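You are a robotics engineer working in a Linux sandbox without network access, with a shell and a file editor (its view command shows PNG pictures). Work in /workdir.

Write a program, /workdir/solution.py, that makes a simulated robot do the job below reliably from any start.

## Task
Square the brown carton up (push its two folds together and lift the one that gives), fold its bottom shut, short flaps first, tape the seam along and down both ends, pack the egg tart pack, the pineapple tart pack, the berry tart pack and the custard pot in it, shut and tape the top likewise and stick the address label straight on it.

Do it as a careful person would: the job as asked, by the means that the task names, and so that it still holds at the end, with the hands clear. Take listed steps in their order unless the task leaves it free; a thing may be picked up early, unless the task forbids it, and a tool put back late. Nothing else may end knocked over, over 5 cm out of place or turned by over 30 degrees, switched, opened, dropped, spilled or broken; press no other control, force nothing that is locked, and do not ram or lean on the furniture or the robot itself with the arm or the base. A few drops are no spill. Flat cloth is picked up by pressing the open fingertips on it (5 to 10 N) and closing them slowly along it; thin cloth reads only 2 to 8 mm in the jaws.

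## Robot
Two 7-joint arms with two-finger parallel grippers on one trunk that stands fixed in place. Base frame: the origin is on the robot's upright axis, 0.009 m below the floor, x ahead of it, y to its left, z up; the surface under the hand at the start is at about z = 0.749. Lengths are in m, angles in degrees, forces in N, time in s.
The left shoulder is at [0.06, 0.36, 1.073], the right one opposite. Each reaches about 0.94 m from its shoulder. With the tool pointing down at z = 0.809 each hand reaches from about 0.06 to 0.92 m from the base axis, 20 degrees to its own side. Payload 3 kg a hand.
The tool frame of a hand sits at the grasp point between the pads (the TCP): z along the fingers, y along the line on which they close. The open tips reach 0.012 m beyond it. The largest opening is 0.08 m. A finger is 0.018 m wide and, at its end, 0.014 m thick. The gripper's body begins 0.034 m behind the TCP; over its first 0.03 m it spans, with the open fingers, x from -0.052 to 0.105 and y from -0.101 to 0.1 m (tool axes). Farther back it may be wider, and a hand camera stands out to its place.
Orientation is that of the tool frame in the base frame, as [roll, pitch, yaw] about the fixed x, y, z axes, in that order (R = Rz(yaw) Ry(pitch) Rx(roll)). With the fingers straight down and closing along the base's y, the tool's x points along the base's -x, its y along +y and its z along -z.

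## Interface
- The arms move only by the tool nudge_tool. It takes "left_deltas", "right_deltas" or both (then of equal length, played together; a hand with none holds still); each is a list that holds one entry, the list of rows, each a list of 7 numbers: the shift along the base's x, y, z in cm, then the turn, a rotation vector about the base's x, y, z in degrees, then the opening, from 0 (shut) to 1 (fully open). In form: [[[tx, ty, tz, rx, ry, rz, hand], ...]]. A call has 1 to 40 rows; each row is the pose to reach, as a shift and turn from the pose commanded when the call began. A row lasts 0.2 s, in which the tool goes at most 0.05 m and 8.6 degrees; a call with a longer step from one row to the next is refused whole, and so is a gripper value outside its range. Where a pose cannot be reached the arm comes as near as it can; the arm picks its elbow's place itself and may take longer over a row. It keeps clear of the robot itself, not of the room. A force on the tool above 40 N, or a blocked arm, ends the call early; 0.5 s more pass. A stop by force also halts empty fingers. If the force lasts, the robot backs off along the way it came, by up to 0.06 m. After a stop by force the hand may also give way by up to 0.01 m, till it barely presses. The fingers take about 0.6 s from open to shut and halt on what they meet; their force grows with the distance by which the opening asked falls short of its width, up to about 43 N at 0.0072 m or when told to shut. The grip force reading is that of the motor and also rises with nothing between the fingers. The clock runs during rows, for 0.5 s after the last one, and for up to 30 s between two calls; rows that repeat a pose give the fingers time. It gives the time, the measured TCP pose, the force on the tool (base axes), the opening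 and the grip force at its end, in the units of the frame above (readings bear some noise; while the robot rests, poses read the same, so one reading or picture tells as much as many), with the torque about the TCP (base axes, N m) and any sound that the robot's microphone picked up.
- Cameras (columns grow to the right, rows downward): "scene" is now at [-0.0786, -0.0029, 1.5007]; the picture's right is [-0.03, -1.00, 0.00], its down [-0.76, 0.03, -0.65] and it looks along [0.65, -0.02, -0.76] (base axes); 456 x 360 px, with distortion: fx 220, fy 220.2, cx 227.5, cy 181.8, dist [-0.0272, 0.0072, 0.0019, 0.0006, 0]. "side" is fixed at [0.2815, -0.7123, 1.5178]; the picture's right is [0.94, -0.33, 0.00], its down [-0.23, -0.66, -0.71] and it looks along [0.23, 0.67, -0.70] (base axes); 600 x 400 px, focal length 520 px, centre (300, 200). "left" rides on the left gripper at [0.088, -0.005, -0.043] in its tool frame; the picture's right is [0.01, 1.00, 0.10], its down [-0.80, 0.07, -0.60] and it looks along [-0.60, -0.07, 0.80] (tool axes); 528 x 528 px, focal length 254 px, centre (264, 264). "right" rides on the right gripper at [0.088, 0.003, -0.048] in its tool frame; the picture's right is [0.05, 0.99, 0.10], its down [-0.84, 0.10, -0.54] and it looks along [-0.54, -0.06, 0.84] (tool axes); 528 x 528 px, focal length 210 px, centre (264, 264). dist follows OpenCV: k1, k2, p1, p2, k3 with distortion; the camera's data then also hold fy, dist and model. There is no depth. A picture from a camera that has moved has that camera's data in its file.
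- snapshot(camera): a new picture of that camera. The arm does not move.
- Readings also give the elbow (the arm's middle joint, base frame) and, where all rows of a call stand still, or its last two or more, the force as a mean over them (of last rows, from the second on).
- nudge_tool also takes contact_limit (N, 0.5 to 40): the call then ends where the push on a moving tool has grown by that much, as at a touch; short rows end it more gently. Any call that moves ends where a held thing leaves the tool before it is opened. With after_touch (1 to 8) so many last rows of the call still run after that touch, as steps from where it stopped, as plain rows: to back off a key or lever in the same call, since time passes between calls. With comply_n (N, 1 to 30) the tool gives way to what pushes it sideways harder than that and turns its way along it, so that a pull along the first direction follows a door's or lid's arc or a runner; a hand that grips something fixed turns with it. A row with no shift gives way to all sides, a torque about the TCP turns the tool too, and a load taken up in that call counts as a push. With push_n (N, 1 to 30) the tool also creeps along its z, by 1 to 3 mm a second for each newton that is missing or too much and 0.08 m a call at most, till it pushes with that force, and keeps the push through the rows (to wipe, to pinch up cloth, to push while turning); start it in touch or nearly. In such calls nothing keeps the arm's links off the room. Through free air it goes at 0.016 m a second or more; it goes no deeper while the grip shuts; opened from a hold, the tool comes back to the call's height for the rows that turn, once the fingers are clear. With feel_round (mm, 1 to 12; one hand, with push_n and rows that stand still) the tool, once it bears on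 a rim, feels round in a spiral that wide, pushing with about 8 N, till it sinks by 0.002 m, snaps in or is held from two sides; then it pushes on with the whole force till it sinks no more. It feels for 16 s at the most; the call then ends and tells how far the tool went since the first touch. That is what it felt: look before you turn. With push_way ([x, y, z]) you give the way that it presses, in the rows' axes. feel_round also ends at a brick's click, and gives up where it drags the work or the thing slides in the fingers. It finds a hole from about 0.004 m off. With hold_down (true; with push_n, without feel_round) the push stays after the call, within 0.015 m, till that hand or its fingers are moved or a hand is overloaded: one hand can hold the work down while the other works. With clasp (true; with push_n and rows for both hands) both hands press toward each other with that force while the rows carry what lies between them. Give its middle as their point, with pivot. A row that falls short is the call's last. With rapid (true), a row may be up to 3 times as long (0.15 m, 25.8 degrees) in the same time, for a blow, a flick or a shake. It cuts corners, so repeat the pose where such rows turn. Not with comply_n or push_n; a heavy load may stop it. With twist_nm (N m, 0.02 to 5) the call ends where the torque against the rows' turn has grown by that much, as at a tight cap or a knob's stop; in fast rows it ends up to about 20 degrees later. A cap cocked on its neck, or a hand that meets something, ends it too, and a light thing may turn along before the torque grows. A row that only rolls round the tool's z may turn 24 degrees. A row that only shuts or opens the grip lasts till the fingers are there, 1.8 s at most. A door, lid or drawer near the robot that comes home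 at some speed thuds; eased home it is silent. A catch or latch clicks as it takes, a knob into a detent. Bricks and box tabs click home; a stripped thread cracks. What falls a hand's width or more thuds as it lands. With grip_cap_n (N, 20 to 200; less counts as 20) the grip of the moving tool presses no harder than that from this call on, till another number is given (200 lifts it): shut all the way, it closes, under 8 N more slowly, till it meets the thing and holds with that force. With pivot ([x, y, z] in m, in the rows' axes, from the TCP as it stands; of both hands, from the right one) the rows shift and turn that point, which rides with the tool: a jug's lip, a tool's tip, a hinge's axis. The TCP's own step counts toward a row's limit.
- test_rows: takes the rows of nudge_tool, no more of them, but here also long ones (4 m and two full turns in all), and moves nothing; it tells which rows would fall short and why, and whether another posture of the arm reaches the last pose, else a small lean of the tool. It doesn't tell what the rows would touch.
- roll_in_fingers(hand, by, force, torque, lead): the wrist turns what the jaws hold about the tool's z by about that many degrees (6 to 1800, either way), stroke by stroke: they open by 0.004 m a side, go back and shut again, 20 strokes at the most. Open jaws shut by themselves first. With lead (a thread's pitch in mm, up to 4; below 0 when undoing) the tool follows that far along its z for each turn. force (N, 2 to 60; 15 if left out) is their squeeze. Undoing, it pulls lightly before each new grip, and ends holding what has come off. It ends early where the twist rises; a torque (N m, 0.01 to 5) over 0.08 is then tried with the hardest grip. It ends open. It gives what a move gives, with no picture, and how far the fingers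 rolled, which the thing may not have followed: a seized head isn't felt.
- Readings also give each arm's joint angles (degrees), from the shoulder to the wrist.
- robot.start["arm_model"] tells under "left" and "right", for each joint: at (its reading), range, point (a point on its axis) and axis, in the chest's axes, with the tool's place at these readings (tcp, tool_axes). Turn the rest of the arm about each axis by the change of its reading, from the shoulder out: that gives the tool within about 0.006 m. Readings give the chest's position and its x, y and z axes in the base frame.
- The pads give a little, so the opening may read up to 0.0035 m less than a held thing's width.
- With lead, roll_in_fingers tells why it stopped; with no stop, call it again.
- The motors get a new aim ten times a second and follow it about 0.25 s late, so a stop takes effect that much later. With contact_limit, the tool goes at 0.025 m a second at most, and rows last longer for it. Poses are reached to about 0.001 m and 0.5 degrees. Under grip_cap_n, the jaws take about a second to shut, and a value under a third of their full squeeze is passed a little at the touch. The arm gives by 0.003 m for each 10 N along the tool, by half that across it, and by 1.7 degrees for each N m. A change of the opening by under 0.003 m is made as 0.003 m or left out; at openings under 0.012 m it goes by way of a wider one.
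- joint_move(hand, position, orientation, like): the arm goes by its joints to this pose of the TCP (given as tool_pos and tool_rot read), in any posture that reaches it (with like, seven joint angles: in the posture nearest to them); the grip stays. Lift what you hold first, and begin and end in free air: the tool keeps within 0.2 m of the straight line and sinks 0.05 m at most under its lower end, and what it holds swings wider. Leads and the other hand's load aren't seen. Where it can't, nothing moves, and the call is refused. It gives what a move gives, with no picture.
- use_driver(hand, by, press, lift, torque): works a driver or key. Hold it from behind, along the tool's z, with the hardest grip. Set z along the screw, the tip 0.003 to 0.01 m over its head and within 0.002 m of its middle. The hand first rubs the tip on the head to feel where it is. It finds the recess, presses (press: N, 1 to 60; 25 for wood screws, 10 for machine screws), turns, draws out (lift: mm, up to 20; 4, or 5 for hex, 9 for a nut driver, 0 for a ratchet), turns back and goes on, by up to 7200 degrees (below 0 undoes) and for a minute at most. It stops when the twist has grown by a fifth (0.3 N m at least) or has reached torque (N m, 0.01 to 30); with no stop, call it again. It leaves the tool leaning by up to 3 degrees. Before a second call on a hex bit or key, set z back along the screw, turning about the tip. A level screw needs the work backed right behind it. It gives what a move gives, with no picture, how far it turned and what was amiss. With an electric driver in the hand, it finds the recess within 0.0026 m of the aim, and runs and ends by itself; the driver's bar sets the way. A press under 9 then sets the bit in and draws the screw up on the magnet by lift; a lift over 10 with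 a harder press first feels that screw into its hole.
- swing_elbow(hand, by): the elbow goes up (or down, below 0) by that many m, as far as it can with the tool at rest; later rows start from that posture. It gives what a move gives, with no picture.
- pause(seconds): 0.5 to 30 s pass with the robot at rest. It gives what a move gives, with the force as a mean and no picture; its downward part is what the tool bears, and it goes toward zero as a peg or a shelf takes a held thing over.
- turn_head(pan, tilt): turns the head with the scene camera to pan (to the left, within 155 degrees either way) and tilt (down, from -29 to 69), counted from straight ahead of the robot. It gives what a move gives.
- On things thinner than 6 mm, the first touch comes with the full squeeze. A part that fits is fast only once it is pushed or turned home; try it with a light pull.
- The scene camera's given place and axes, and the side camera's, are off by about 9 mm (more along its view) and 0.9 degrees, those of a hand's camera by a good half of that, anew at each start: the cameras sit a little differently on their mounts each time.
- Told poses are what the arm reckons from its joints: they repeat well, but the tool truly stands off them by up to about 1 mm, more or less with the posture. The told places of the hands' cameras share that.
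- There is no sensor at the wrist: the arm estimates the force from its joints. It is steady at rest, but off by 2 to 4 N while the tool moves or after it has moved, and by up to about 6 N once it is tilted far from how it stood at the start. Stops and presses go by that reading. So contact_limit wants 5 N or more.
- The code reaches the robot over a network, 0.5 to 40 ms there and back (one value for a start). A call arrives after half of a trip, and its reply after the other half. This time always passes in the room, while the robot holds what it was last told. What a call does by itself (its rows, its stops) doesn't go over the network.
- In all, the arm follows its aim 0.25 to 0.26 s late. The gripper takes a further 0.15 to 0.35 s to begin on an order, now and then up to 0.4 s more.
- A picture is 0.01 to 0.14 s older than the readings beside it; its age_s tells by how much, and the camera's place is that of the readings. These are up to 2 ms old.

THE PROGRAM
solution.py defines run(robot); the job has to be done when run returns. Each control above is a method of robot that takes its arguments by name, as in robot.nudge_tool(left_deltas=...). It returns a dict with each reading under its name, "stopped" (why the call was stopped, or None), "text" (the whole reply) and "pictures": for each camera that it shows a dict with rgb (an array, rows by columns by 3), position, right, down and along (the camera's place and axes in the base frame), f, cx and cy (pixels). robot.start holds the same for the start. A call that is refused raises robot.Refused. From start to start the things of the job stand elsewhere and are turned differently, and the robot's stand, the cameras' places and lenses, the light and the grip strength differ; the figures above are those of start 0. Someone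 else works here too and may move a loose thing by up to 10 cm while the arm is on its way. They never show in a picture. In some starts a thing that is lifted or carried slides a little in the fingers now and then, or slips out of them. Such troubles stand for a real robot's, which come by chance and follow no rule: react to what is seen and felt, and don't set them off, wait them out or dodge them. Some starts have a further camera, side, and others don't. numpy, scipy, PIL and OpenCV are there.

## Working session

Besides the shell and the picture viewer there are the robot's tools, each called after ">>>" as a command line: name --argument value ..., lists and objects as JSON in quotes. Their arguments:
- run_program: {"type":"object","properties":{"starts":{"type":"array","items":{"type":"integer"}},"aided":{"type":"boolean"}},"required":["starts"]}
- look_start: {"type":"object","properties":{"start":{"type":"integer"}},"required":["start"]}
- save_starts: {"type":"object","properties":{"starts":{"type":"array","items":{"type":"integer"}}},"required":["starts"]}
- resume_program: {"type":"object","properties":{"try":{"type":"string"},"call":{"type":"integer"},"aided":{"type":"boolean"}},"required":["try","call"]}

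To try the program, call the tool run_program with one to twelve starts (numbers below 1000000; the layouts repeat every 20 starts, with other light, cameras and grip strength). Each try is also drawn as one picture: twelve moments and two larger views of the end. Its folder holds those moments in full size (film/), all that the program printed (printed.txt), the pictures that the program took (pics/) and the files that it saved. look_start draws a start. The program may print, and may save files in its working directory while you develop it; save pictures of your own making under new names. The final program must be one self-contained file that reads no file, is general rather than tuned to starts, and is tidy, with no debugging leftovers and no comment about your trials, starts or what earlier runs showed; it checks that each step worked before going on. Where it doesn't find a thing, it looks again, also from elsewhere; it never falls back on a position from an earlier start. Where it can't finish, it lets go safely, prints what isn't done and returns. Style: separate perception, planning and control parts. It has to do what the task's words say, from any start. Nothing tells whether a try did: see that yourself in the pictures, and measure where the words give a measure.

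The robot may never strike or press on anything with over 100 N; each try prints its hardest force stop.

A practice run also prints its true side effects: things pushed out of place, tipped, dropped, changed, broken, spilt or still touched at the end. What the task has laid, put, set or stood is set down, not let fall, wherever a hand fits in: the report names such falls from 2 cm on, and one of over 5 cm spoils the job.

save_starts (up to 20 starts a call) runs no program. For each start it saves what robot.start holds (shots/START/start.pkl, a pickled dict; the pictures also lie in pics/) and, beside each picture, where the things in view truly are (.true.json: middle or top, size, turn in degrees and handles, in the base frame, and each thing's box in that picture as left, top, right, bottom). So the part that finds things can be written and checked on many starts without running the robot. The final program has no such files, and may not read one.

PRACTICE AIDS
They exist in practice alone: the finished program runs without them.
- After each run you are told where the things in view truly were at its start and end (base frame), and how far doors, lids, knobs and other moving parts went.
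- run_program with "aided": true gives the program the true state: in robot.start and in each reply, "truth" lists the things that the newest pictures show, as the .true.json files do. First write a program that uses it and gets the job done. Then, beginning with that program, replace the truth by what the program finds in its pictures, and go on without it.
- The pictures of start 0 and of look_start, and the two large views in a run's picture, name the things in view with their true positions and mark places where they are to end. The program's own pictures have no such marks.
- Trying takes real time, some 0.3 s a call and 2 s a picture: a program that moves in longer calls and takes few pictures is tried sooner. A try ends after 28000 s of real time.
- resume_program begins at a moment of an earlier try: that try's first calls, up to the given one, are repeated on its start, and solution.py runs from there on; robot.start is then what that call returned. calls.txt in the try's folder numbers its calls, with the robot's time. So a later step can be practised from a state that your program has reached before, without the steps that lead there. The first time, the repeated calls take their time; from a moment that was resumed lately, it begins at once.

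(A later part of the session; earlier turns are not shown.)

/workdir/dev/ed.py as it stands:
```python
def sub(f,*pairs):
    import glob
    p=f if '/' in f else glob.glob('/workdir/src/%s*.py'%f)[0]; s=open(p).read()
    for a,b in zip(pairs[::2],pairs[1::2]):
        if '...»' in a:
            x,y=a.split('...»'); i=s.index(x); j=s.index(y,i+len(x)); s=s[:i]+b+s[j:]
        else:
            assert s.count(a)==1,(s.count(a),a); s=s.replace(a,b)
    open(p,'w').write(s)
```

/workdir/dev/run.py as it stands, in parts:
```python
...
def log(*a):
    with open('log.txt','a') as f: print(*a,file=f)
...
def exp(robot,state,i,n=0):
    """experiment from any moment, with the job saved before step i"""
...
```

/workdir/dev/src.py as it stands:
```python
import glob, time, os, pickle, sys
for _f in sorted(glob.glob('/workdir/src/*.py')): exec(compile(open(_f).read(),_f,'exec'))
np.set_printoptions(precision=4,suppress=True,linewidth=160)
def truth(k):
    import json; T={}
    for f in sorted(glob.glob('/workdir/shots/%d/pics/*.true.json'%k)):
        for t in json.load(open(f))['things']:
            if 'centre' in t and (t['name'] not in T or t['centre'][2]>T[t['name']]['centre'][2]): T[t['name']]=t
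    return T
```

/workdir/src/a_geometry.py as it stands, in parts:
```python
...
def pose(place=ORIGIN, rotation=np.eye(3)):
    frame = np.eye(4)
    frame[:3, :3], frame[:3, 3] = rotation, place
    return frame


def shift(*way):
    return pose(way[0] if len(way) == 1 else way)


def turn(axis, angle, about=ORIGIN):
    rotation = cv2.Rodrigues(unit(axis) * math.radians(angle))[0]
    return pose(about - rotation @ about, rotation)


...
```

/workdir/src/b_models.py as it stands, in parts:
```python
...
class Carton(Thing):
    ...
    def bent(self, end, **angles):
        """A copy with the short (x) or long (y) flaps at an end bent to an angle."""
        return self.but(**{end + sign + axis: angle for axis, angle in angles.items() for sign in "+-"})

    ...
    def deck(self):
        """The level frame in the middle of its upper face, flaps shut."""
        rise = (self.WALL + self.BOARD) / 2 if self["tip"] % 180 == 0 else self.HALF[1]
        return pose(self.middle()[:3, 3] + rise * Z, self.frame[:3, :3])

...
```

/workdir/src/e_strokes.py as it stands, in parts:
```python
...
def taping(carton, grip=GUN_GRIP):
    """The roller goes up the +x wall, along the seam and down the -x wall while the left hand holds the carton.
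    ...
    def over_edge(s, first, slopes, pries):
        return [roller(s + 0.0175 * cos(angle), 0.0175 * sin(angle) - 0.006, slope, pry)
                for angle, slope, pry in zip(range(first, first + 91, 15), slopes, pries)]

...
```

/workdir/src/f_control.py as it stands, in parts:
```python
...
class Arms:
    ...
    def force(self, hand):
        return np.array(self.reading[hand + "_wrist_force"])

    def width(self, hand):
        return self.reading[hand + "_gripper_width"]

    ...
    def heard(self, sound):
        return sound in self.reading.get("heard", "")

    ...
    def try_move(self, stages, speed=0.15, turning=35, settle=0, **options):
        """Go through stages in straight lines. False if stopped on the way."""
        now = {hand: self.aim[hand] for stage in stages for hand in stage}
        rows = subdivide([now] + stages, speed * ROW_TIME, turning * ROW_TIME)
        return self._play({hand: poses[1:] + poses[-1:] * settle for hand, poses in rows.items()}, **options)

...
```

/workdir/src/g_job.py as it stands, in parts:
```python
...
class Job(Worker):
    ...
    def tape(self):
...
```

>>> run_program --starts '[25,28,31,32,34,35]' --aided true

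```text
start 25: the program ran to its end; ended at 1293 s after 848 calls; force stops 0; side effects: none; picture: runs/072_start25/film.png
truly, at the start (base frame, m): brown carton middle [0.459, 0.139, 0.751], turned -86.0 degrees; egg tart pack middle [0.433, 0.339, 0.767], turned 92.0 degrees; brown carton inside top [0.414, 0.136, 0.832], turned -86.0 degrees; pineapple tart pack middle [0.327, 0.371, 0.767], turned 104.0 degrees; berry tart pack middle [0.519, 0.355, 0.767], turned -72.0 degrees; custard pot middle [0.637, 0.301, 0.777], turned 56.0 degrees; address label middle [0.76, -0.189, 0.824], turned -86.0 degrees; folded white t-shirt middle [0.452, 0.61, 0.798], turned -86.0 degrees; folded white t-shirt middle [0.462, 0.619, 0.778], turned -84.0 degrees; folded white t-shirt middle [0.459, 0.609, 0.758], turned -87.0 degrees; brown carton back wall middle [0.471, -0.02, 0.76], turned to 178.0 degrees (shut 90.0, open 0.0); brown carton right wall middle [0.474, -0.06, 0.753], turned to 2.0 degrees (shut 90.0, open 0.0); brown carton back top flap middle [0.562, -0.013, 0.76], turned to 0.0 degrees (shut 90.0, open 0.0); brown carton back bottom flap middle [0.38, -0.027, 0.76], turned to 0.0 degrees (shut 90.0, open 0.0); brown carton right bottom flap middle [0.387, -0.067, 0.753], turned to -0.0 degrees (shut 90.0, open 0.0); red tape gun middle [0.505, -0.241, 0.778], turned 34.0 degrees
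truly, at the end (base frame, m): brown carton middle [0.58, -0.064, 0.801], turned -59.0 degrees; egg tart pack middle [0.472, -0.033, 0.774], turned -148.0 degrees; brown carton inside top [0.51, -0.106, 0.757], turned -59.0 degrees; pineapple tart pack middle [0.556, -0.181, 0.774], turned 28.0 degrees; berry tart pack middle [0.514, -0.106, 0.771], turned 31.0 degrees; custard pot middle [0.509, -0.108, 0.816], turned 84.0 degrees; address label middle [0.76, -0.189, 0.824], turned -86.0 degrees; brown carton right top flap middle [0.552, -0.176, 0.848], turned to 90.0 degrees (shut 90.0, open 0.0); brown carton left top flap middle [0.469, -0.037, 0.848], turned to 90.0 degrees (shut 90.0, open 0.0); brown carton right wall middle [0.573, -0.211, 0.801], turned to 89.5 degrees (shut 90.0, open 0.0); brown carton left wall middle [0.448, -0.002, 0.801], turned to 89.5 degrees (shut 90.0, open 0.0); brown carton back top flap middle [0.476, -0.128, 0.852], turned to 90.2 degrees (shut 90.0, open 0.0); brown carton front top flap middle [0.546, -0.085, 0.852], turned to 90.3 degrees (shut 90.0, open 0.0); brown carton right bottom flap middle [0.552, -0.176, 0.754], turned to 89.7 degrees (shut 90.0, open 0.0); brown carton left bottom flap middle [0.469, -0.037, 0.754], turned to 89.7 degrees (shut 90.0, open 0.0); red tape gun middle [0.401, 0.257, 0.778], turned -3.0 degrees
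truly, parts that move: brown carton back wall turns from 90 (shut) to 0 (open) degrees: 178 at the start, 45 to 178 on the way, 90.5 at the end; brown carton right wall turns from 90 (shut) to 0 (open) degrees: 2 at the start, 2 to 135 on the way, 89.5 at the end; brown carton back top flap turns from 90 (shut) to 0 (open) degrees: 0 at the start, -87.2 to 90.3 on the way, 90.2 at the end; brown carton back bottom flap turns from 90 (shut) to 0 (open) degrees: 0 at the start, 0 to 90.3 on the way, 90 at the end; brown carton right bottom flap turns from 90 (shut) to 0 (open) degrees: -0 at the start, -0 to 146.1 on the way, 89.7 at the end; brown carton left wall turns from 90 (shut) to 0 (open) degrees: 2 at the start, 2 to 135 on the way, 89.5 at the end; brown carton left top flap turns from 90 (shut) to 0 (open) degrees: 0 at the start, 0 to 116.5 on the way, 90 at the end; brown carton left bottom flap turns from 90 (shut) to 0 (open) degrees: 0 at the start, 0 to 145 on the way, 89.7 at the end
Trouble: the egg tart pack has been moved.
Trouble: the tape does not cover the seam and both ends.
Trouble: the tape does not cover the seam and both ends.
Trouble: the tape does not cover the seam and both ends.
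Trouble: the tape does not cover the seam and both ends.
gave up at 16 tape the top

start 28: the program ran to its end; ended at 1034 s after 700 calls; force stops 0; side effects: none; picture: runs/072_start28/film.png
truly, at the start (base frame, m): brown carton middle [0.537, -0.008, 0.737], turned -125.0 degrees; egg tart pack middle [0.617, 0.232, 0.753], turned -75.0 degrees; brown carton inside top [0.501, 0.018, 0.818], turned -125.0 degrees; pineapple tart pack middle [0.512, 0.262, 0.753], turned -104.0 degrees; berry tart pack middle [0.413, 0.259, 0.753], turned -75.0 degrees; custard pot middle [0.754, 0.169, 0.765], turned -38.0 degrees; address label middle [0.806, -0.339, 0.81], turned -61.0 degrees; red tape gun middle [0.568, -0.302, 0.764], turned 23.0 degrees; brown carton back top flap middle [0.52, -0.191, 0.746], turned to 0.0 degrees (shut 90.0, open 0.0); label feeder middle [0.828, -0.327, 0.772], turned -61.0 degrees; brown carton front top flap middle [0.612, -0.06, 0.737], turned to 0.0 degrees (shut 90.0, open 0.0); brown carton left top flap middle [0.632, -0.025, 0.743], turned to 0.0 degrees (shut 90.0, open 0.0); brown carton back wall middle [0.445, -0.138, 0.746], turned to 178.0 degrees (shut 90.0, open 0.0); brown carton left bottom flap middle [0.489, 0.075, 0.743], turned to 0.0 degrees (shut 90.0, open 0.0); folded white t-shirt middle [0.594, 0.505, 0.784], turned -95.0 degrees; brown carton front bottom flap middle [0.463, 0.045, 0.737], turned to 0.0 degrees (shut 90.0, open 0.0)
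truly, at the end (base frame, m): brown carton middle [0.591, 0.023, 0.787], turned -23.0 degrees; egg tart pack middle [0.478, -0.017, 0.76], turned 71.0 degrees; brown carton inside top [0.56, -0.053, 0.743], turned -23.0 degrees; pineapple tart pack middle [0.638, -0.082, 0.76], turned 66.0 degrees; berry tart pack middle [0.562, -0.049, 0.757], turned -113.0 degrees; custard pot middle [0.56, -0.054, 0.805], turned 25.0 degrees; address label middle [0.546, -0.086, 0.84], turned 67.0 degrees
truly, parts that move: brown carton back top flap turns from 90 (shut) to 0 (open) degrees: 0 at the start, -86.5 to 90.2 on the way, 90.1 at the end; brown carton front top flap turns from 90 (shut) to 0 (open) degrees: 0 at the start, -86.2 to 90.2 on the way, 90.1 at the end; brown carton left top flap turns from 90 (shut) to 0 (open) degrees: 0 at the start, 0 to 117.9 on the way, 89.9 at the end; brown carton back wall turns from 90 (shut) to 0 (open) degrees: 178 at the start, 45 to 178 on the way, 90.5 at the end; brown carton left bottom flap turns from 90 (shut) to 0 (open) degrees: 0 at the start, 0 to 144.9 on the way, 89.7 at the end; brown carton front bottom flap turns from 90 (shut) to 0 (open) degrees: 0 at the start, 0 to 90.3 on the way, 90 at the end; brown carton left wall turns from 90 (shut) to 0 (open) degrees: 2 at the start, 2 to 135 on the way, 89.5 at the end; brown carton back bottom flap turns from 90 (shut) to 0 (open) degrees: 0 at the start, 0 to 90.3 on the way, 90 at the end
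Trouble: a move was cut short (stopped in row 5 (left hand): the held thing left the tool; the commanded pose is now the measured one).

start 31: the program ran to its end; ended at 514 s after 340 calls; force stops 0; side effects: tape gun is still touched; picture: runs/072_start31/film.png
truly, at the start (base frame, m): brown carton middle [0.618, 0.074, 0.734], turned -96.0 degrees; egg tart pack middle [0.453, 0.247, 0.75], turned 69.0 degrees; brown carton inside top [0.574, 0.078, 0.816], turned -96.0 degrees; pineapple tart pack middle [0.699, 0.27, 0.75], turned -73.0 degrees; berry tart pack middle [0.545, 0.286, 0.75], turned -76.0 degrees; custard pot middle [0.785, 0.016, 0.76], turned 150.0 degrees; address label middle [0.846, -0.254, 0.808], turned -120.0 degrees; folded white t-shirt middle [0.606, 0.547, 0.782], turned -89.0 degrees; brown carton back wall middle [0.603, -0.085, 0.744], turned to 178.0 degrees (shut 90.0, open 0.0); brown carton back bottom flap middle [0.512, -0.077, 0.744], turned to 0.0 degrees (shut 90.0, open 0.0); folded white t-shirt middle [0.616, 0.555, 0.761], turned -88.0 degrees; red tape gun middle [0.608, -0.269, 0.762], turned -10.0 degrees; folded white t-shirt middle [0.613, 0.545, 0.742], turned -91.0 degrees; brown carton back top flap middle [0.693, -0.094, 0.744], turned to 0.0 degrees (shut 90.0, open 0.0); brown carton left bottom flap middle [0.535, 0.122, 0.741], turned to 0.0 degrees (shut 90.0, open 0.0); brown carton left wall middle [0.622, 0.114, 0.741], turned to 2.0 degrees (shut 90.0, open 0.0)
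truly, at the end (base frame, m): brown carton middle [0.485, -0.13, 0.785], turned 58.0 degrees; egg tart pack middle [0.453, 0.247, 0.75], turned 69.0 degrees; brown carton inside top [0.554, -0.174, 0.74], turned 58.0 degrees; pineapple tart pack middle [0.699, 0.27, 0.75], turned -73.0 degrees; berry tart pack middle [0.545, 0.286, 0.75], turned -76.0 degrees; custard pot middle [0.832, 0.052, 0.76], turned 151.0 degrees; address label middle [0.846, -0.254, 0.808], turned -120.0 degrees; red tape gun middle [0.302, -0.559, 1.176], turned 155.0 degrees; brown carton front top flap middle [0.487, -0.131, 0.876], turned to 3.0 degrees (shut 90.0, open 0.0); brown carton right top flap middle [0.62, -0.069, 0.872], turned to -0.2 degrees (shut 90.0, open 0.0); brown carton back top flap middle [0.625, -0.214, 0.876], turned to 0.6 degrees (shut 90.0, open 0.0); brown carton left top flap middle [0.491, -0.275, 0.872], turned to 0.2 degrees (shut 90.0, open 0.0); brown carton right wall middle [0.62, -0.069, 0.785], turned to 88.8 degrees (shut 90.0, open 0.0); brown carton front bottom flap middle [0.519, -0.152, 0.734], turned to 90.2 degrees (shut 90.0, open 0.0); brown carton right bottom flap middle [0.599, -0.104, 0.738], turned to 89.9 degrees (shut 90.0, open 0.0); brown carton back wall middle [0.625, -0.214, 0.785], turned to 91.2 degrees (shut 90.0, open 0.0)
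truly, parts that move: brown carton back wall turns from 90 (shut) to 0 (open) degrees: 178 at the start, 45 to 178 on the way, 91.2 at the end; brown carton back bottom flap turns from 90 (shut) to 0 (open) degrees: 0 at the start, 0 to 90.3 on the way, 90.2 at the end; brown carton back top flap turns from 90 (shut) to 0 (open) degrees: 0 at the start, 0 to 1 on the way, 0.6 at the end; brown carton left bottom flap turns from 90 (shut) to 0 (open) degrees: 0 at the start, 0 to 145 on the way, 89.9 at the end; brown carton left wall turns from 90 (shut) to 0 (open) degrees: 2 at the start, 2 to 135 on the way, 88.8 at the end; brown carton front bottom flap turns from 90 (shut) to 0 (open) degrees: 0 at the start, 0 to 90.3 on the way, 90.2 at the end; brown carton left top flap turns from 90 (shut) to 0 (open) degrees: 0 at the start, 0 to 0.2 on the way, 0.2 at the end; brown carton front top flap turns from 90 (shut) to 0 (open) degrees: 0 at the start, 0 to 4.7 on the way, 3 at the end
Trouble: the custard pot has been moved.
Trouble: a move was cut short (stopped in row 27 (right hand): the held thing left the tool; the commanded pose is now the measured one).
Trouble: there is no place for the tape gun.
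Trouble: there is no place for the tape gun.
Trouble: there is no place for the tape gun.
gave up at 9 spread the top flaps

start 32: the program ran to its end; ended at 117 s after 100 calls; force stops 0; side effects: none; picture: runs/072_start32/film.png
truly, at the start (base frame, m): brown carton middle [0.496, -0.103, 0.734], turned -95.0 degrees; egg tart pack middle [0.422, 0.11, 0.749], turned -77.0 degrees; brown carton inside top [0.452, -0.099, 0.816], turned -95.0 degrees; pineapple tart pack middle [0.557, 0.13, 0.749], turned 141.0 degrees; berry tart pack middle [0.695, -0.115, 0.749], turned -32.0 degrees; custard pot middle [0.691, 0.036, 0.76], turned -27.0 degrees; address label middle [0.738, -0.477, 0.808], turned -95.0 degrees; brown carton back top flap middle [0.572, -0.27, 0.744], turned to 0.0 degrees (shut 90.0, open 0.0); brown carton back wall middle [0.482, -0.262, 0.744], turned to 178.0 degrees (shut 90.0, open 0.0); red tape gun middle [0.474, -0.481, 0.761], turned 0.0 degrees; brown carton back bottom flap middle [0.391, -0.254, 0.744], turned to 0.0 degrees (shut 90.0, open 0.0); brown carton front top flap middle [0.587, -0.111, 0.734], turned to 0.0 degrees (shut 90.0, open 0.0); folded white t-shirt middle [0.569, 0.362, 0.781], turned -95.0 degrees; brown carton left top flap middle [0.587, -0.071, 0.741], turned to 0.0 degrees (shut 90.0, open 0.0); brown carton left wall middle [0.5, -0.063, 0.741], turned to 2.0 degrees (shut 90.0, open 0.0); brown carton front bottom flap middle [0.405, -0.094, 0.734], turned to 0.0 degrees (shut 90.0, open 0.0)
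truly, at the end (base frame, m): brown carton middle [0.496, -0.103, 0.734], turned -95.0 degrees; egg tart pack middle [0.422, 0.11, 0.749], turned -77.0 degrees; brown carton inside top [0.452, -0.099, 0.816], turned -95.0 degrees; pineapple tart pack middle [0.557, 0.13, 0.749], turned 141.0 degrees; berry tart pack middle [0.695, -0.115, 0.749], turned -32.0 degrees; custard pot middle [0.691, 0.036, 0.76], turned -27.0 degrees; address label middle [0.738, -0.477, 0.808], turned -95.0 degrees; red tape gun middle [0.474, -0.481, 0.761], turned 0.0 degrees; brown carton left wall middle [0.5, -0.063, 0.741], turned to 2.0 degrees (shut 90.0, open 0.0); brown carton right wall middle [0.478, -0.302, 0.737], turned to 2.0 degrees (shut 90.0, open 0.0); brown carton left bottom flap middle [0.413, -0.055, 0.741], turned to 0.0 degrees (shut 90.0, open 0.0); brown carton left top flap middle [0.587, -0.071, 0.741], turned to 0.0 degrees (shut 90.0, open 0.0); brown carton right bottom flap middle [0.391, -0.294, 0.737], turned to -0.0 degrees (shut 90.0, open 0.0); brown carton back wall middle [0.482, -0.262, 0.744], turned to 178.0 degrees (shut 90.0, open 0.0); brown carton back top flap middle [0.572, -0.27, 0.744], turned to 0.0 degrees (shut 90.0, open 0.0); brown carton back bottom flap middle [0.391, -0.254, 0.744], turned to 0.0 degrees (shut 90.0, open 0.0)
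truly, parts that move: brown carton back top flap turns from 90 (shut) to 0 (open) degrees: 0 at the start, 0 to 0 on the way, 0 at the end; brown carton back wall turns from 90 (shut) to 0 (open) degrees: 178 at the start, 178 to 178 on the way, 178 at the end; brown carton back bottom flap turns from 90 (shut) to 0 (open) degrees: 0 at the start, 0 to 0 on the way, 0 at the end; brown carton front top flap turns from 90 (shut) to 0 (open) degrees: 0 at the start, 0 to 0 on the way, 0 at the end; brown carton left top flap turns from 90 (shut) to 0 (open) degrees: 0 at the start, 0 to 0 on the way, 0 at the end; brown carton left wall turns from 90 (shut) to 0 (open) degrees: 2 at the start, 2 to 2 on the way, 2 at the end; brown carton front bottom flap turns from 90 (shut) to 0 (open) degrees: 0 at the start, 0 to 0 on the way, 0 at the end; brown carton left bottom flap turns from 90 (shut) to 0 (open) degrees: 0 at the start, 0 to 0 on the way, 0 at the end
Trouble: the carton has been moved.
Trouble: the carton has been moved.
Trouble: the carton has been moved.
gave up at 1 square the carton up

start 34: the program ran to its end; ended at 172 s after 126 calls; force stops 0; side effects: none; picture: runs/072_start34/film.png
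truly, at the start (base frame, m): brown carton middle [0.663, 0.035, 0.749], turned -125.0 degrees; egg tart pack middle [0.573, 0.277, 0.765], turned 68.0 degrees; brown carton inside top [0.626, 0.061, 0.831], turned -125.0 degrees; pineapple tart pack middle [0.696, 0.249, 0.765], turned -139.0 degrees; berry tart pack middle [0.452, 0.233, 0.765], turned 99.0 degrees; custard pot middle [0.778, 0.228, 0.775], turned 102.0 degrees; address label middle [0.863, -0.335, 0.823], turned -102.0 degrees; brown carton back top flap middle [0.645, -0.148, 0.759], turned to 0.0 degrees (shut 90.0, open 0.0); brown carton back wall middle [0.57, -0.096, 0.759], turned to 178.0 degrees (shut 90.0, open 0.0); brown carton left bottom flap middle [0.614, 0.118, 0.756], turned to 0.0 degrees (shut 90.0, open 0.0); brown carton front bottom flap middle [0.588, 0.088, 0.749], turned to 0.0 degrees (shut 90.0, open 0.0); folded white t-shirt middle [0.614, 0.519, 0.797], turned -91.0 degrees; brown carton back bottom flap middle [0.496, -0.043, 0.759], turned to 0.0 degrees (shut 90.0, open 0.0); brown carton right bottom flap middle [0.476, -0.078, 0.752], turned to -0.0 degrees (shut 90.0, open 0.0); red tape gun middle [0.624, -0.322, 0.777], turned -9.0 degrees; folded white t-shirt middle [0.625, 0.527, 0.776], turned -90.0 degrees
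truly, at the end (base frame, m): brown carton middle [0.577, -0.084, 0.749], turned -125.0 degrees; egg tart pack middle [0.573, 0.277, 0.765], turned 68.0 degrees; pineapple tart pack middle [0.696, 0.249, 0.765], turned -139.0 degrees; berry tart pack middle [0.452, 0.233, 0.765], turned 99.0 degrees; custard pot middle [0.81, 0.301, 0.775], turned 102.0 degrees; address label middle [0.863, -0.335, 0.823], turned -102.0 degrees; brown carton back bottom flap middle [0.502, -0.032, 0.913], turned to 0.0 degrees (shut 90.0, open 0.0); brown carton back wall middle [0.577, -0.084, 0.913], turned to 90.2 degrees (shut 90.0, open 0.0); brown carton back top flap middle [0.652, -0.137, 0.913], turned to 0.0 degrees (shut 90.0, open 0.0); brown carton right wall middle [0.507, -0.184, 0.831], turned to 89.8 degrees (shut 90.0, open 0.0); brown carton left bottom flap middle [0.575, 0.066, 0.831], turned to -0.0 degrees (shut 90.0, open 0.0); brown carton right top flap middle [0.579, -0.234, 0.831], turned to -0.0 degrees (shut 90.0, open 0.0); brown carton right bottom flap middle [0.435, -0.134, 0.831], turned to -0.0 degrees (shut 90.0, open 0.0); brown carton left wall middle [0.646, 0.016, 0.831], turned to 89.8 degrees (shut 90.0, open 0.0); brown carton left top flap middle [0.718, -0.034, 0.831], turned to -0.0 degrees (shut 90.0, open 0.0); brown carton front bottom flap middle [0.502, -0.032, 0.749], turned to 0.2 degrees (shut 90.0, open 0.0)
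truly, parts that move: brown carton back top flap turns from 90 (shut) to 0 (open) degrees: 0 at the start, 0 to 0 on the way, 0 at the end; brown carton back wall turns from 90 (shut) to 0 (open) degrees: 178 at the start, 45 to 178 on the way, 90.2 at the end; brown carton left bottom flap turns from 90 (shut) to 0 (open) degrees: 0 at the start, 0 to 0 on the way, -0 at the end; brown carton front bottom flap turns from 90 (shut) to 0 (open) degrees: 0 at the start, 0 to 0.2 on the way, 0.2 at the end; brown carton back bottom flap turns from 90 (shut) to 0 (open) degrees: 0 at the start, 0 to 0 on the way, 0 at the end; brown carton right bottom flap turns from 90 (shut) to 0 (open) degrees: -0 at the start, -0 to -0 on the way, -0 at the end; brown carton left wall turns from 90 (shut) to 0 (open) degrees: 2 at the start, 2 to 135 on the way, 89.8 at the end; brown carton left top flap turns from 90 (shut) to 0 (open) degrees: 0 at the start, 0 to 0 on the way, -0 at the end
Trouble: the fold does not give.
Trouble: no hand can get at the tape gun.
Trouble: no hand can get at the tape gun.
Trouble: no hand can get at the tape gun.
gave up at 2 bring the carton between the arms

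start 35: the program ran to its end; ended at 1082 s after 736 calls; force stops 1, the hardest at 40 N; side effects: none; picture: runs/072_start35/film.png
truly, at the start (base frame, m): brown carton middle [0.508, 0.028, 0.743], turned -82.0 degrees; egg tart pack middle [0.772, 0.047, 0.759], turned -70.0 degrees; brown carton inside top [0.463, 0.022, 0.825], turned -82.0 degrees; pineapple tart pack middle [0.638, 0.278, 0.759], turned -128.0 degrees; berry tart pack middle [0.488, 0.25, 0.759], turned -172.0 degrees; custard pot middle [0.741, 0.325, 0.769], turned 122.0 degrees; address label middle [0.841, -0.251, 0.817], turned -115.0 degrees; brown carton back wall middle [0.53, -0.13, 0.753], turned to 178.0 degrees (shut 90.0, open 0.0); brown carton right wall middle [0.536, -0.17, 0.746], turned to 2.0 degrees (shut 90.0, open 0.0); brown carton back top flap middle [0.621, -0.118, 0.753], turned to 0.0 degrees (shut 90.0, open 0.0); brown carton back bottom flap middle [0.44, -0.143, 0.753], turned to 0.0 degrees (shut 90.0, open 0.0); brown carton right bottom flap middle [0.449, -0.182, 0.746], turned to -0.0 degrees (shut 90.0, open 0.0); folded white t-shirt middle [0.554, 0.518, 0.791], turned -86.0 degrees; red tape gun middle [0.596, -0.32, 0.771], turned 10.0 degrees; brown carton front top flap middle [0.598, 0.041, 0.743], turned to 0.0 degrees (shut 90.0, open 0.0); brown carton front bottom flap middle [0.417, 0.015, 0.743], turned to 0.0 degrees (shut 90.0, open 0.0)
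truly, at the end (base frame, m): brown carton middle [0.591, 0.025, 0.794], turned -23.0 degrees; egg tart pack middle [0.478, -0.02, 0.767], turned 73.0 degrees; brown carton inside top [0.56, -0.051, 0.749], turned -23.0 degrees; pineapple tart pack middle [0.645, -0.08, 0.767], turned -112.0 degrees; berry tart pack middle [0.564, -0.047, 0.763], turned -113.0 degrees; custard pot middle [0.561, -0.053, 0.807], turned 145.0 degrees; address label middle [0.543, -0.089, 0.846], turned -113.0 degrees
truly, parts that move: brown carton back wall turns from 90 (shut) to 0 (open) degrees: 178 at the start, 45 to 178 on the way, 90.5 at the end; brown carton right wall turns from 90 (shut) to 0 (open) degrees: 2 at the start, 2 to 135 on the way, 89.5 at the end; brown carton back top flap turns from 90 (shut) to 0 (open) degrees: 0 at the start, -87.3 to 90.3 on the way, 90.2 at the end; brown carton back bottom flap turns from 90 (shut) to 0 (open) degrees: 0 at the start, 0 to 90.3 on the way, 90 at the end; brown carton right bottom flap turns from 90 (shut) to 0 (open) degrees: -0 at the start, -0 to 146.3 on the way, 89.7 at the end; brown carton front top flap turns from 90 (shut) to 0 (open) degrees: 0 at the start, -86.5 to 90.3 on the way, 90.2 at the end; brown carton front bottom flap turns from 90 (shut) to 0 (open) degrees: 0 at the start, 0 to 90.3 on the way, 90 at the end; brown carton left wall turns from 90 (shut) to 0 (open) degrees: 2 at the start, 2 to 135 on the way, 89.5 at the end
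Trouble: the arm was stopped (stopped (left hand): the held thing left the tool; the commanded pose is now the measured one).
```

```bash
cd /workdir; dev/ov 072 25 28 31 32 34 35 | grep -v "slid.*-1[345]\.\]\|lower\]"; for k in 25 28 31 35; do grep "taped" runs/072_start$k/log.txt | awk '{printf "%s ", $2}' | sed 's/\/124//g; s/\/50/e/g'; echo; done; grep -h "still.*flat" runs/072_start*/log.txt | awk '{printf "%s/%s ", $4,$6}'; python3 - <<'E'
import cv2,numpy as np
ims=[cv2.imread('/workdir/runs/072_start%d/ends.png'%k) for k in (25,28,31,35)]
a=ims[0]; b=np.hstack(ims[1:]); w=max(a.shape[1],b.shape[1]); im=np.vstack([np.pad(x,((0,0),(0,w-x.shape[1]),(0,0))) for x in (a,b)])
cv2.imwrite('/workdir/v/a.png',np.clip(im*1.8,0,255).astype('uint8'))
E
```

```text
--- 25
1: still#51 egg tart 0.97 off 31 err -31.8,2.3,0.6 ! NO
1:!! Trouble: the egg tart pack has been moved.
6:!! Trouble: the tape does not cover the seam and both ends.
6: ~slid tape gun [ 4. -3. 1.] tilt 90 (90)
12: ~slid berry tar [-1. 1. -8.] tilt 2 (4)
16: ~slid tape gun [ 0. -0. -1.] tilt 1 (1)
16: ~slid tape gun [ 4. -4. 0.] tilt 90 (90)
16:!! Trouble: the tape does not cover the seam and both ends.
16:!! Trouble: the tape does not cover the seam and both ends.
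16: ~slid tape gun [ 5. -4. -1.] tilt 90 (90)
16:!! Trouble: the tape does not cover the seam and both ends.
16:!!! gave up 3 attempts have failed
--- 28
10: ~slid egg tart [-0. 0. 1.] tilt 12 (12)
13: .443 move([leave],0.1) L[0,0,0] w56.1 !{'row 5 (left hand): the held thing left the tool'}
--- 31
1: still#51 custard p 0.00 off 0 err 23.9,54.3,0.0 ! NO
1:!! Trouble: the custard pot has been moved.
1: see#66 custard p lrs 0.00 moved 0 err 23.9,54.3,0.0 ! FAILED
6: ~slid tape gun [ 5. -3. 0.] tilt 90 (90)
8: .304 move([tip],0.1,turning=25) R[0,1,-1] w3.1 !{'row 27 (right hand): the held thing left the tool'}
8: see#313 carton lrs 0.09 0.51 0.49 0.14 moved 0 err 100.2,37.6,48.5 ! FAILED
8: see#313 carton lrs 0.09 0.51 0.49 0.14 moved 0 err 100.2,37.6,48.5 ! FAILED
9:!! Trouble: there is no place for the tape gun.
9: ~slid tape gun [-1. -1. -1.] tilt 28 (28)
9:!! Trouble: there is no place for the tape gun.
9:!! Trouble: there is no place for the tape gun.
9:!!! gave up 3 attempts have failed
--- 32
1: still#56 flat cart 0.76 off 15 err -0.8,0.8,-0.0 ! NO
1:!! Trouble: the carton has been moved.
1: still#78 flat cart 0.70 off 13 err -0.7,1.2,-0.3 ! NO
1:!! Trouble: the carton has been moved.
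1: still#100 flat cart 0.72 off 16 err -0.6,0.8,-0.1 ! NO
1:!! Trouble: the carton has been moved.
1:!!! gave up 3 attempts have failed
--- 34
1:!! Trouble: the fold does not give.
1: see#86 carton lrs 0.23 0.23 0.19 0.27 moved 0 err 52.4,0.9,0.2 ! FAILED
2:!! Trouble: no hand can get at the tape gun.
2:!! Trouble: no hand can get at the tape gun.
2:!! Trouble: no hand can get at the tape gun.
2:!!! gave up 3 attempts have failed
--- 35
11: .382 reach(whole()) L[2,0,0] w49.5 R[-2,2,-1] w79.8 !{'stopped (left hand): the held thing left the tool','heard': 'thud','stopped (left hand)': '
11:!! Trouble: the arm was stopped (stopped (left hand): the held thing left the tool; the commanded pose is now the measured one).
16: .597 touch(*[down]) R[0,0,-4] w22.1g45 !{'row 5 (right hand):  40 N 
18: reach cost 0.87
18: .693 touch(down,limit=10) L[-1,2,2] w28.8 !{'row 3 (left hand): touch'}
18: .696 touch(down,limit=10) L[0,1,1] w28.8 !{'row 3 (left hand): touch'}
30: reach cost 0.87
124 124 16e 48e 124 124 22e 50e 124 124 18e 50e 124 124 14e 50e 124 124 14e 50e 
124 124 50e 50e 124 124 50e 50e 
124 124 50e 50e 
124 124 50e 50e 124 124 50e 50e 
0.74/7 0.61/3 0.70/5 0.59/3 0.68/6 0.61/5 0.68/5 0.76/15 0.67/3 0.70/13 0.66/5 0.72/16 0.72/5 0.54/3 0.70/7 0.61/5 0.73/7 0.53/6 
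```

View /workdir/v/a.png

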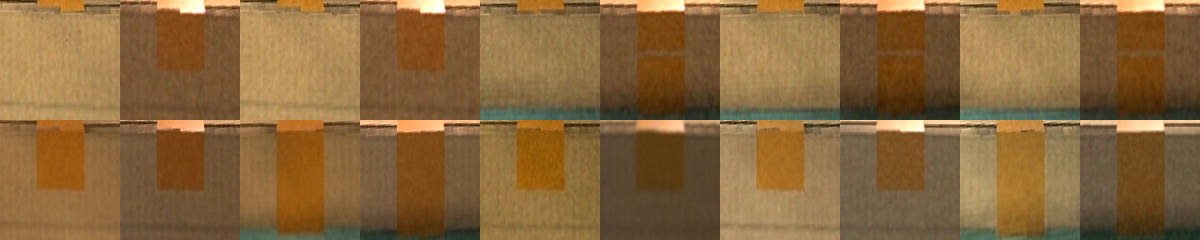

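```bash
cd /workdir && dev/lg 072_start25 6 6 120 | sed -n '7,30p'; echo; dev/lg 072_start31 6 6 120 | sed -n '7,30p' | grep -v "stage\] R\[[-0-9,]*\] w22.[0-9]g[0-9]* $"; grep -h "move(\[leave\], 0.1) R.*w2[12]" runs/07[012]_start*/log.txt | grep -o "g[0-9]*" | sort | uniq -c | tr '\n' ' '
```

```text
 .267 grip({hand: 0},grip_cap_n=200) R[1,-1,0] w22.0g21 
 .268 leave R[2,-1,-5] w22.0g20 fbf52 
 ! refused joint_move it found no way there; nothing moved right [60.6,-0.3,-24.2,119.2,-93.5,22.9,8.1] [ 80. -34. -77. 
 still#278 carton 0.79 off 1 err 1.2,-1.3,0.0 
 .279 hold L[0,-1,12] w67.0 R[0,-2,-5] w22.0g19 
 .280 near R[2,-2,-4] w22.0g20 
 .281 first end R[3,-3,-2] w22.5g20 !'rip,rip'}
 .282 tack R[3,-2,4] w22.0g20 !'rip,rip'}
 .283 make way L[-1,0,-2] w68.0 
 .284 seam R[2,-2,1] w22.3g20 !'rip,rip,rip,rip'}
 .285 come back L[1,-1,1] w20.3 
 .286 hold again L[-1,2,10] w20.0 
 .287 last end R[1,1,-2] w22.7g20 !'rip'}
 .288 stage R[1,1,-4] w22.9g20 
 .289 stage R[1,-1,-2] w22.9g20 
 .290 stage R[0,1,-3] w22.9g20 
 .291 stage R[2,1,-5] w22.9g20 
 .292 stage R[-2,2,-4] w22.9g20 
 .293 stage R[-1,0,-3] w22.9g20 !'snap'}
 .294 leave L[1,2,-3] w20.3 R[2,-2,-4] w22.9g20 
 .300 near R[0,-1,-4] w22.1g20 
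 .301 touch(*[down]) R[1,0,-2] w22.0g20 !{'stopped': 'row 5 (right hand): touch'}
 .302 grip({hand: opening}) R[1,1,1] w50.0 
 .303 leave]) R[2,-2,1] w50.0 

 .221 grip({hand: 0},grip_cap_n=200) R[-2,0,0] w22.1g23 fbf52 
 .222 leave R[0,1,-6] w22.1g23 kbf52 fbf52 
 still#231 carton 0.81 off 1 err 0.6,0.1,-0.0 
 .232 hold L[-1,0,12] w66.6 R[2,-2,-5] w22.1g23 
 .233 near R[0,-1,-6] w22.1g23 
 .234 first end R[0,-1,-3] w22.6g22 !'rip,rip'}
 .235 tack R[3,-1,3] w22.1g23 !'rip'}
 .236 make way L[-2,2,-1] w67.6 
 .237 seam R[2,1,0] w22.4g23 !'rip,rip,rip,rip'}
 .238 come back L[0,-2,2] w19.5 
 .239 hold again L[-3,2,14] w19.5 
 .240 last end R[-3,3,-5] w22.4g23 !'rip,rip,rip'}
 ~slid tape gun [ 5. -3. 0.] tilt 90 (90)
 .241 stage R[0,4,-4] w22.4g23 
 .242 stage R[1,3,-4] w22.4g23 
 .243 stage R[1,3,-4] w22.4g23 
 .244 stage R[0,1,-5] w22.4g23 
 .245 stage R[-1,3,-4] w22.4g23 
 .246 stage R[0,3,-6] w22.4g23 !'snap'}
 .247 leave L[1,2,1] w19.5 R[0,-1,-3] w22.4g23 
 .254 near R[0,0,-4] w22.1g22 
 .255 touch(*[down]) R[-2,0,-2] w22.1g23 !{'stopped': 'row 5 (right hand): touch'}
 .256 grip({hand: opening}) R[-2,1,0] w49.9 
 .257 leave]) R[-2,1,-1] w49.9 
     12 g20       4 g23       1 g24       5 g28       5 g31       5 g32       6 g38       4 g40       5 g44       5 g45       1 g46 
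```

```bash
cd /workdir && cat dev/tp.py; cat > dev/nw.py <<'E'
"""near wall experiments"""
from run import *
def setup(robot,run,i,n):
    job,A,W,snap,tr=exp(robot,run,i,n); c=W.carton; spy=A.robot; spy.mute=1; A.opening['right']=0; A.opening['left']=.02
    def roller(s,h,slope,pry=0):
        tool=aim(np.array([s,0,h]),-Y,X*cos(slope)-Z*sin(slope))@shift(-Gun.ROLLER)@GUN_GRIP
        return {"right":c.deck()@turn(Y,pry,tool[:3,3])@tool}
    def go(tag,stages,speed=.03,**k):
        A.try_move(stages,speed,**k); t=spy.seen.get('red tape gun'); G=A.pose('right')@inv(GUN_GRIP); D=c.deck()
        d=1000*at(inv(G),np.array(t['centre']))[:2] if t else [0,0]; w=spy.seen.get('brown carton left wall') or spy.seen.get('brown carton right wall')
        log(tag,'F%.1f,%.1f'%tuple((A.force('right')@D[:3,:3])[[0,2]]),'w%.1f'%(1000*A.width('right')),'gun%.0f,%.0f'%tuple(d),'wall%.0f'%(1000*at(inv(D),np.array(w['centre']))[0]) if w else '',A.reading.get('heard',''),A.reading['stopped'] or '')
    return job,A,W,roller,go
E
cat > solution.py <<'E'
import sys; sys.path.insert(0,'/workdir/dev')
from nw import *
def run(robot):
    job,A,W,roller,go=setup(robot,'072_start25',6,286)
    st=taping(W.carton)
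    for i,s in enumerate(st['last end'][:-1]): go(i,[s])
    for s in (-.127,-.125,-.123,-.121): go(s,[roller(s,-.008,24)])
    for h in (-.016,-.024,-.032,-.04): go(h,[roller(-.121,h,24)])
E
```

```text
from run import *
def true(t,G,D):
    c,h=at(inv(G),t['centre']),at(inv(G),t['handles'][0]); a=math.degrees(math.atan2(*(c-h)[1::-1]))-10.95
    return 'nose %.1f slide %.0f roller %s'%(a,1000*c[0],np.round(1000*at(inv(D)@G@flat(*c-.029*Z,a),Gun.ROLLER)[::2]))
def setup(robot,state,i,n):
    job,A,W,snap,tr=exp(robot,state,i,n); A.opening['right']=0; W.held['right']=W.gun,GUN_GRIP; spy=A.robot; D=W.carton.deck()
    def go(stages,speed=.03):
        for st in stages:
            A.sounds.clear(); spy.mute=1; A.move([st],speed,settle=2); spy.mute=0; t=spy.seen.get('red tape gun'); G=A.pose('right')@inv(GUN_GRIP); r=lambda v,k=1000:np.round(k*v).astype(int).tolist()
            log(spy.n,'cmd',r(at(inv(D)@G,Gun.ROLLER)[::2]),'F',r((A.force('right')+4.5*Z)@D[:3,:3],1),'w%.1f'%(1000*A.width('right')),t and true(t,G,D),*A.sounds)
            if 'snap' in A.sounds: break
    def look():
        A.park('right'); A.reach([{'left':D@tips((-.2,0,.06),-Z,-X)}]); A.grip({'left':.08}); snap('left')
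    return job,A,W,go,look
```

>>> resume_program --try "072_start25" --call 286 --aided true

```text
start 25: the program ran to its end; ended at 460 s after 17 calls; force stops 0; side effects: order carton back bottom is still touched; tape gun is still touched; picture: runs/073_start25/film.png
truly, at the start (base frame, m): brown carton middle [0.459, 0.139, 0.751], turned -86.0 degrees; egg tart pack middle [0.433, 0.339, 0.767], turned 92.0 degrees; brown carton inside top [0.414, 0.136, 0.832], turned -86.0 degrees; pineapple tart pack middle [0.327, 0.371, 0.767], turned 104.0 degrees; berry tart pack middle [0.519, 0.355, 0.767], turned -72.0 degrees; custard pot middle [0.637, 0.301, 0.777], turned 56.0 degrees; address label middle [0.76, -0.189, 0.824], turned -86.0 degrees; folded white t-shirt middle [0.452, 0.61, 0.798], turned -86.0 degrees; folded white t-shirt middle [0.462, 0.619, 0.778], turned -84.0 degrees; folded white t-shirt middle [0.459, 0.609, 0.758], turned -87.0 degrees; brown carton back wall middle [0.471, -0.02, 0.76], turned to 178.0 degrees (shut 90.0, open 0.0); brown carton right wall middle [0.474, -0.06, 0.753], turned to 2.0 degrees (shut 90.0, open 0.0); brown carton back top flap middle [0.562, -0.013, 0.76], turned to 0.0 degrees (shut 90.0, open 0.0); brown carton back bottom flap middle [0.38, -0.027, 0.76], turned to 0.0 degrees (shut 90.0, open 0.0); brown carton right bottom flap middle [0.387, -0.067, 0.753], turned to -0.0 degrees (shut 90.0, open 0.0); red tape gun middle [0.505, -0.241, 0.778], turned 34.0 degrees
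truly, at the end (base frame, m): brown carton middle [0.445, -0.146, 0.88], turned -63.0 degrees; egg tart pack middle [0.67, 0.181, 0.767], turned 92.0 degrees; brown carton inside top [0.518, -0.11, 0.925], turned -63.0 degrees; pineapple tart pack middle [0.327, 0.371, 0.767], turned 104.0 degrees; berry tart pack middle [0.519, 0.355, 0.767], turned -72.0 degrees; custard pot middle [0.637, 0.301, 0.777], turned 56.0 degrees; address label middle [0.76, -0.189, 0.824], turned -86.0 degrees; brown carton back bottom flap middle [0.556, -0.093, 0.931], turned to 90.3 degrees (shut 90.0, open 0.0); brown carton right bottom flap middle [0.556, -0.183, 0.927], turned to 90.0 degrees (shut 90.0, open 0.0); red tape gun middle [0.413, 0.093, 0.986], turned -65.0 degrees; brown carton back wall middle [0.592, -0.075, 0.88], turned to 90.9 degrees (shut 90.0, open 0.0); brown carton front bottom flap middle [0.482, -0.128, 0.931], turned to 90.3 degrees (shut 90.0, open 0.0); brown carton right wall middle [0.574, -0.219, 0.88], turned to 89.1 degrees (shut 90.0, open 0.0); brown carton left bottom flap middle [0.482, -0.038, 0.927], turned to 90.0 degrees (shut 90.0, open 0.0); brown carton back top flap middle [0.592, -0.075, 0.789], turned to 0.7 degrees (shut 90.0, open 0.0); brown carton left wall middle [0.464, -0.002, 0.88], turned to 89.1 degrees (shut 90.0, open 0.0)
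truly, parts that move: brown carton back wall turns from 90 (shut) to 0 (open) degrees: 178 at the start, 45 to 178 on the way, 90.9 at the end; brown carton right wall turns from 90 (shut) to 0 (open) degrees: 2 at the start, 2 to 135 on the way, 89.1 at the end; brown carton back top flap turns from 90 (shut) to 0 (open) degrees: 0 at the start, 0 to 1 on the way, 0.7 at the end; brown carton back bottom flap turns from 90 (shut) to 0 (open) degrees: 0 at the start, 0 to 90.3 on the way, 90.3 at the end; brown carton right bottom flap turns from 90 (shut) to 0 (open) degrees: -0 at the start, -0 to 145.3 on the way, 90 at the end; brown carton left wall turns from 90 (shut) to 0 (open) degrees: 2 at the start, 2 to 135 on the way, 89.1 at the end; brown carton left top flap turns from 90 (shut) to 0 (open) degrees: 0 at the start, 0 to 0 on the way, -0 at the end; brown carton left bottom flap turns from 90 (shut) to 0 (open) degrees: 0 at the start, 0 to 146.6 on the way, 90 at the end
```

```bash
cd /workdir && cat runs/$(ls runs | tail -1)/log.txt
```

```text
0 F1.5,3.1 w22.7 gun2,2 wall-122 rip 
1 F1.0,2.1 w22.9 gun3,2 wall-122  
2 F2.2,2.3 w22.9 gun2,2 wall-122  
3 F-2.1,3.2 w22.5 gun3,0 wall-122  
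4 F1.3,-3.0 w22.3 gun4,-2 wall-122  
5 F2.2,-3.9 w22.3 gun3,-2 wall-122  
6 F1.6,-2.6 w22.3 gun4,-2 wall-122  
7 F-1.0,-1.9 w22.3 gun4,-3 wall-122  
8 F-2.9,-1.7 w22.9 gun5,-4 wall-121  
-0.127 F-2.7,-1.5 w23.2 gun4,-5 wall-121  
-0.125 F-2.5,-2.8 w23.8 gun5,-5 wall-121  
-0.123 F-3.5,-2.9 w23.9 gun5,-6 wall-121  
-0.121 F-2.2,-3.1 w24.3 gun5,-7 wall-121  
-0.016 F-1.0,-3.2 w24.5 gun6,-7 wall-121 rip 
-0.024 F-2.1,-1.9 w24.5 gun6,-7 wall-121  
-0.032 F-3.1,-3.1 w24.5 gun6,-7 wall-121  
-0.04 F-1.6,-3.9 w24.5 gun5,-7 wall-121  
```

```bash
cd /workdir/dev && python3 - <<'E'
from ed import sub
sub('e_s','''            "last end": over_edge...»            "leave": [roller(-0.165''','''            "last end": over_edge(-0.118, 90, np.linspace(30, 15, 7), (1.5, 1.5, 1.5, 1.5, 1, 0.5, 0))
            + [roller(s, height, 15) for s, height in ((-0.133, -0.005), (-0.13, -0.006), (-0.124, -0.041))],
            "cut": [roller(-0.125, -0.043, slope) for slope in (28, 33, 37, 40, 43, 46)]
            + [roller(s, -0.044, slope) for s, slope in ((-0.124, 49), (-0.122, 51), (-0.119, 52))],
''')
E
cat > ../solution.py <<'E'
import sys; sys.path.insert(0,'/workdir/dev')
from nw import *
def run(robot):
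    job,A,W,roller,go=setup(robot,'072_start25',6,286)
    st=taping(W.carton); go('edge',st['last end'][:-1]); go('down',st['last end'][-1:])
    for i,s in enumerate(st['cut']):
        go(i,[s],.05)
        if A.heard('snap'): break
    go('leave',st['leave'],.1); W.held['right']=W.gun,GUN_GRIP; W.carton=W.carton.bent('bottom',x=90,y=90); job.strip_laid=True; job.gun_place=W.gun.frame; A.robot.mute=0
    job.tape()
E
```

```text
(no output)
```

>>> resume_program --try "072_start25" --call 286 --aided true

```text
start 25: the program ran to its end; ended at 491 s after 29 calls; force stops 0; side effects: none; picture: runs/074_start25/film.png
truly, at the start (base frame, m): brown carton middle [0.459, 0.139, 0.751], turned -86.0 degrees; egg tart pack middle [0.433, 0.339, 0.767], turned 92.0 degrees; brown carton inside top [0.414, 0.136, 0.832], turned -86.0 degrees; pineapple tart pack middle [0.327, 0.371, 0.767], turned 104.0 degrees; berry tart pack middle [0.519, 0.355, 0.767], turned -72.0 degrees; custard pot middle [0.637, 0.301, 0.777], turned 56.0 degrees; address label middle [0.76, -0.189, 0.824], turned -86.0 degrees; folded white t-shirt middle [0.452, 0.61, 0.798], turned -86.0 degrees; folded white t-shirt middle [0.462, 0.619, 0.778], turned -84.0 degrees; folded white t-shirt middle [0.459, 0.609, 0.758], turned -87.0 degrees; brown carton back wall middle [0.471, -0.02, 0.76], turned to 178.0 degrees (shut 90.0, open 0.0); brown carton right wall middle [0.474, -0.06, 0.753], turned to 2.0 degrees (shut 90.0, open 0.0); brown carton back top flap middle [0.562, -0.013, 0.76], turned to 0.0 degrees (shut 90.0, open 0.0); brown carton back bottom flap middle [0.38, -0.027, 0.76], turned to 0.0 degrees (shut 90.0, open 0.0); brown carton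 right bottom flap middle [0.387, -0.067, 0.753], turned to -0.0 degrees (shut 90.0, open 0.0); red tape gun middle [0.505, -0.241, 0.778], turned 34.0 degrees
truly, at the end (base frame, m): brown carton middle [0.445, -0.147, 0.88], turned -63.0 degrees; egg tart pack middle [0.67, 0.181, 0.767], turned 92.0 degrees; brown carton inside top [0.518, -0.11, 0.925], turned -63.0 degrees; pineapple tart pack middle [0.327, 0.371, 0.767], turned 104.0 degrees; berry tart pack middle [0.519, 0.355, 0.767], turned -72.0 degrees; custard pot middle [0.637, 0.301, 0.777], turned 56.0 degrees; address label middle [0.76, -0.189, 0.824], turned -86.0 degrees; brown carton right bottom flap middle [0.555, -0.183, 0.927], turned to 90.0 degrees (shut 90.0, open 0.0); brown carton left bottom flap middle [0.481, -0.038, 0.927], turned to 90.0 degrees (shut 90.0, open 0.0); brown carton right wall middle [0.574, -0.219, 0.88], turned to 89.1 degrees (shut 90.0, open 0.0); brown carton left wall middle [0.463, -0.002, 0.88], turned to 89.1 degrees (shut 90.0, open 0.0); brown carton back bottom flap middle [0.555, -0.093, 0.931], turned to 90.3 degrees (shut 90.0, open 0.0); brown carton front bottom flap middle [0.481, -0.128, 0.931], turned to 90.3 degrees (shut 90.0, open 0.0); brown carton back wall middle [0.592, -0.074, 0.88], turned to 90.9 degrees (shut 90.0, open 0.0); brown carton right top flap middle [0.573, -0.218, 0.793], turned to 1.4 degrees (shut 90.0, open 0.0); brown carton left top flap middle [0.463, -0.002, 0.793], turned to -0.0 degrees (shut 90.0, open 0.0)
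truly, parts that move: brown carton back wall turns from 90 (shut) to 0 (open) degrees: 178 at the start, 90.9 to 178 on the way, 90.9 at the end; brown carton right wall turns from 90 (shut) to 0 (open) degrees: 2 at the start, 2 to 89.1 on the way, 89.1 at the end; brown carton back top flap turns from 90 (shut) to 0 (open) degrees: 0 at the start, 0 to 0.9 on the way, 0.6 at the end; brown carton back bottom flap turns from 90 (shut) to 0 (open) degrees: 0 at the start, 0 to 90.3 on the way, 90.3 at the end; brown carton right bottom flap turns from 90 (shut) to 0 (open) degrees: -0 at the start, -0 to 90 on the way, 90 at the end; brown carton front bottom flap turns from 90 (shut) to 0 (open) degrees: 90.3 at the start, 90.3 to 90.3 on the way, 90.3 at the end; brown carton left bottom flap turns from 90 (shut) to 0 (open) degrees: 90 at the start, 90 to 90 on the way, 90 at the end; brown carton left wall turns from 90 (shut) to 0 (open) degrees: 89.1 at the start, 89.1 to 89.1 on the way, 89.1 at the end
```

```bash
cd /workdir && cut -c1-110 runs/$(ls runs | tail -1)/log.txt
```

```text
edge F-3.6,-2.6 w22.7 gun3,-3 wall-121 rip, rip 
down F-3.3,-2.0 w23.8 gun4,-5 wall-121 rip 
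0 F1.4,-3.5 w23.8 gun4,-5 wall-121  
1 F1.0,-4.8 w23.8 gun4,-6 wall-121  
2 F1.4,-3.6 w23.8 gun4,-6 wall-121  
3 F2.2,-3.2 w23.8 gun4,-6 wall-121  
4 F2.4,-3.8 w23.8 gun4,-5 wall-121  
5 F2.5,-2.8 w23.8 gun4,-5 wall-121  
6 F-0.3,-2.7 w23.8 gun4,-5 wall-121 snap 
leave F1.7,-4.7 w23.6 gun4,-5 wall-122  
  ~slid tape gun [ 4. -5.  1.] tilt 90 (90)
  ~slid tape gun [ 2. -1. -3.] tilt 1 (0)
  .302 move([near], 0.1) R[1, -1, -3] w22.0g20  
  .303 touch(*[down]) R[1, -1, -1] w22.0g20  !{'stopped': 'row 5 (right hand): touch'}
  .304 grip({hand: opening}) R[0, -2, 1] w50.0  
  .305 move([leave]) R[0, 0, 1] w50.0  
 see#307 tape gun r 0.84 moved 4 err -0.9,-0.0,-0.1 
  .311 seam, ends = eyes.measure_tape() L[1, 2, 0] w79.9 R[0, 0, 1] w79.9  
 see#315 carton lrs 0.88 moved 1 err -0.4,-0.9,0.0 
 taped 124/124
 taped 124/124
 taped 50/50
 taped 48/50
```

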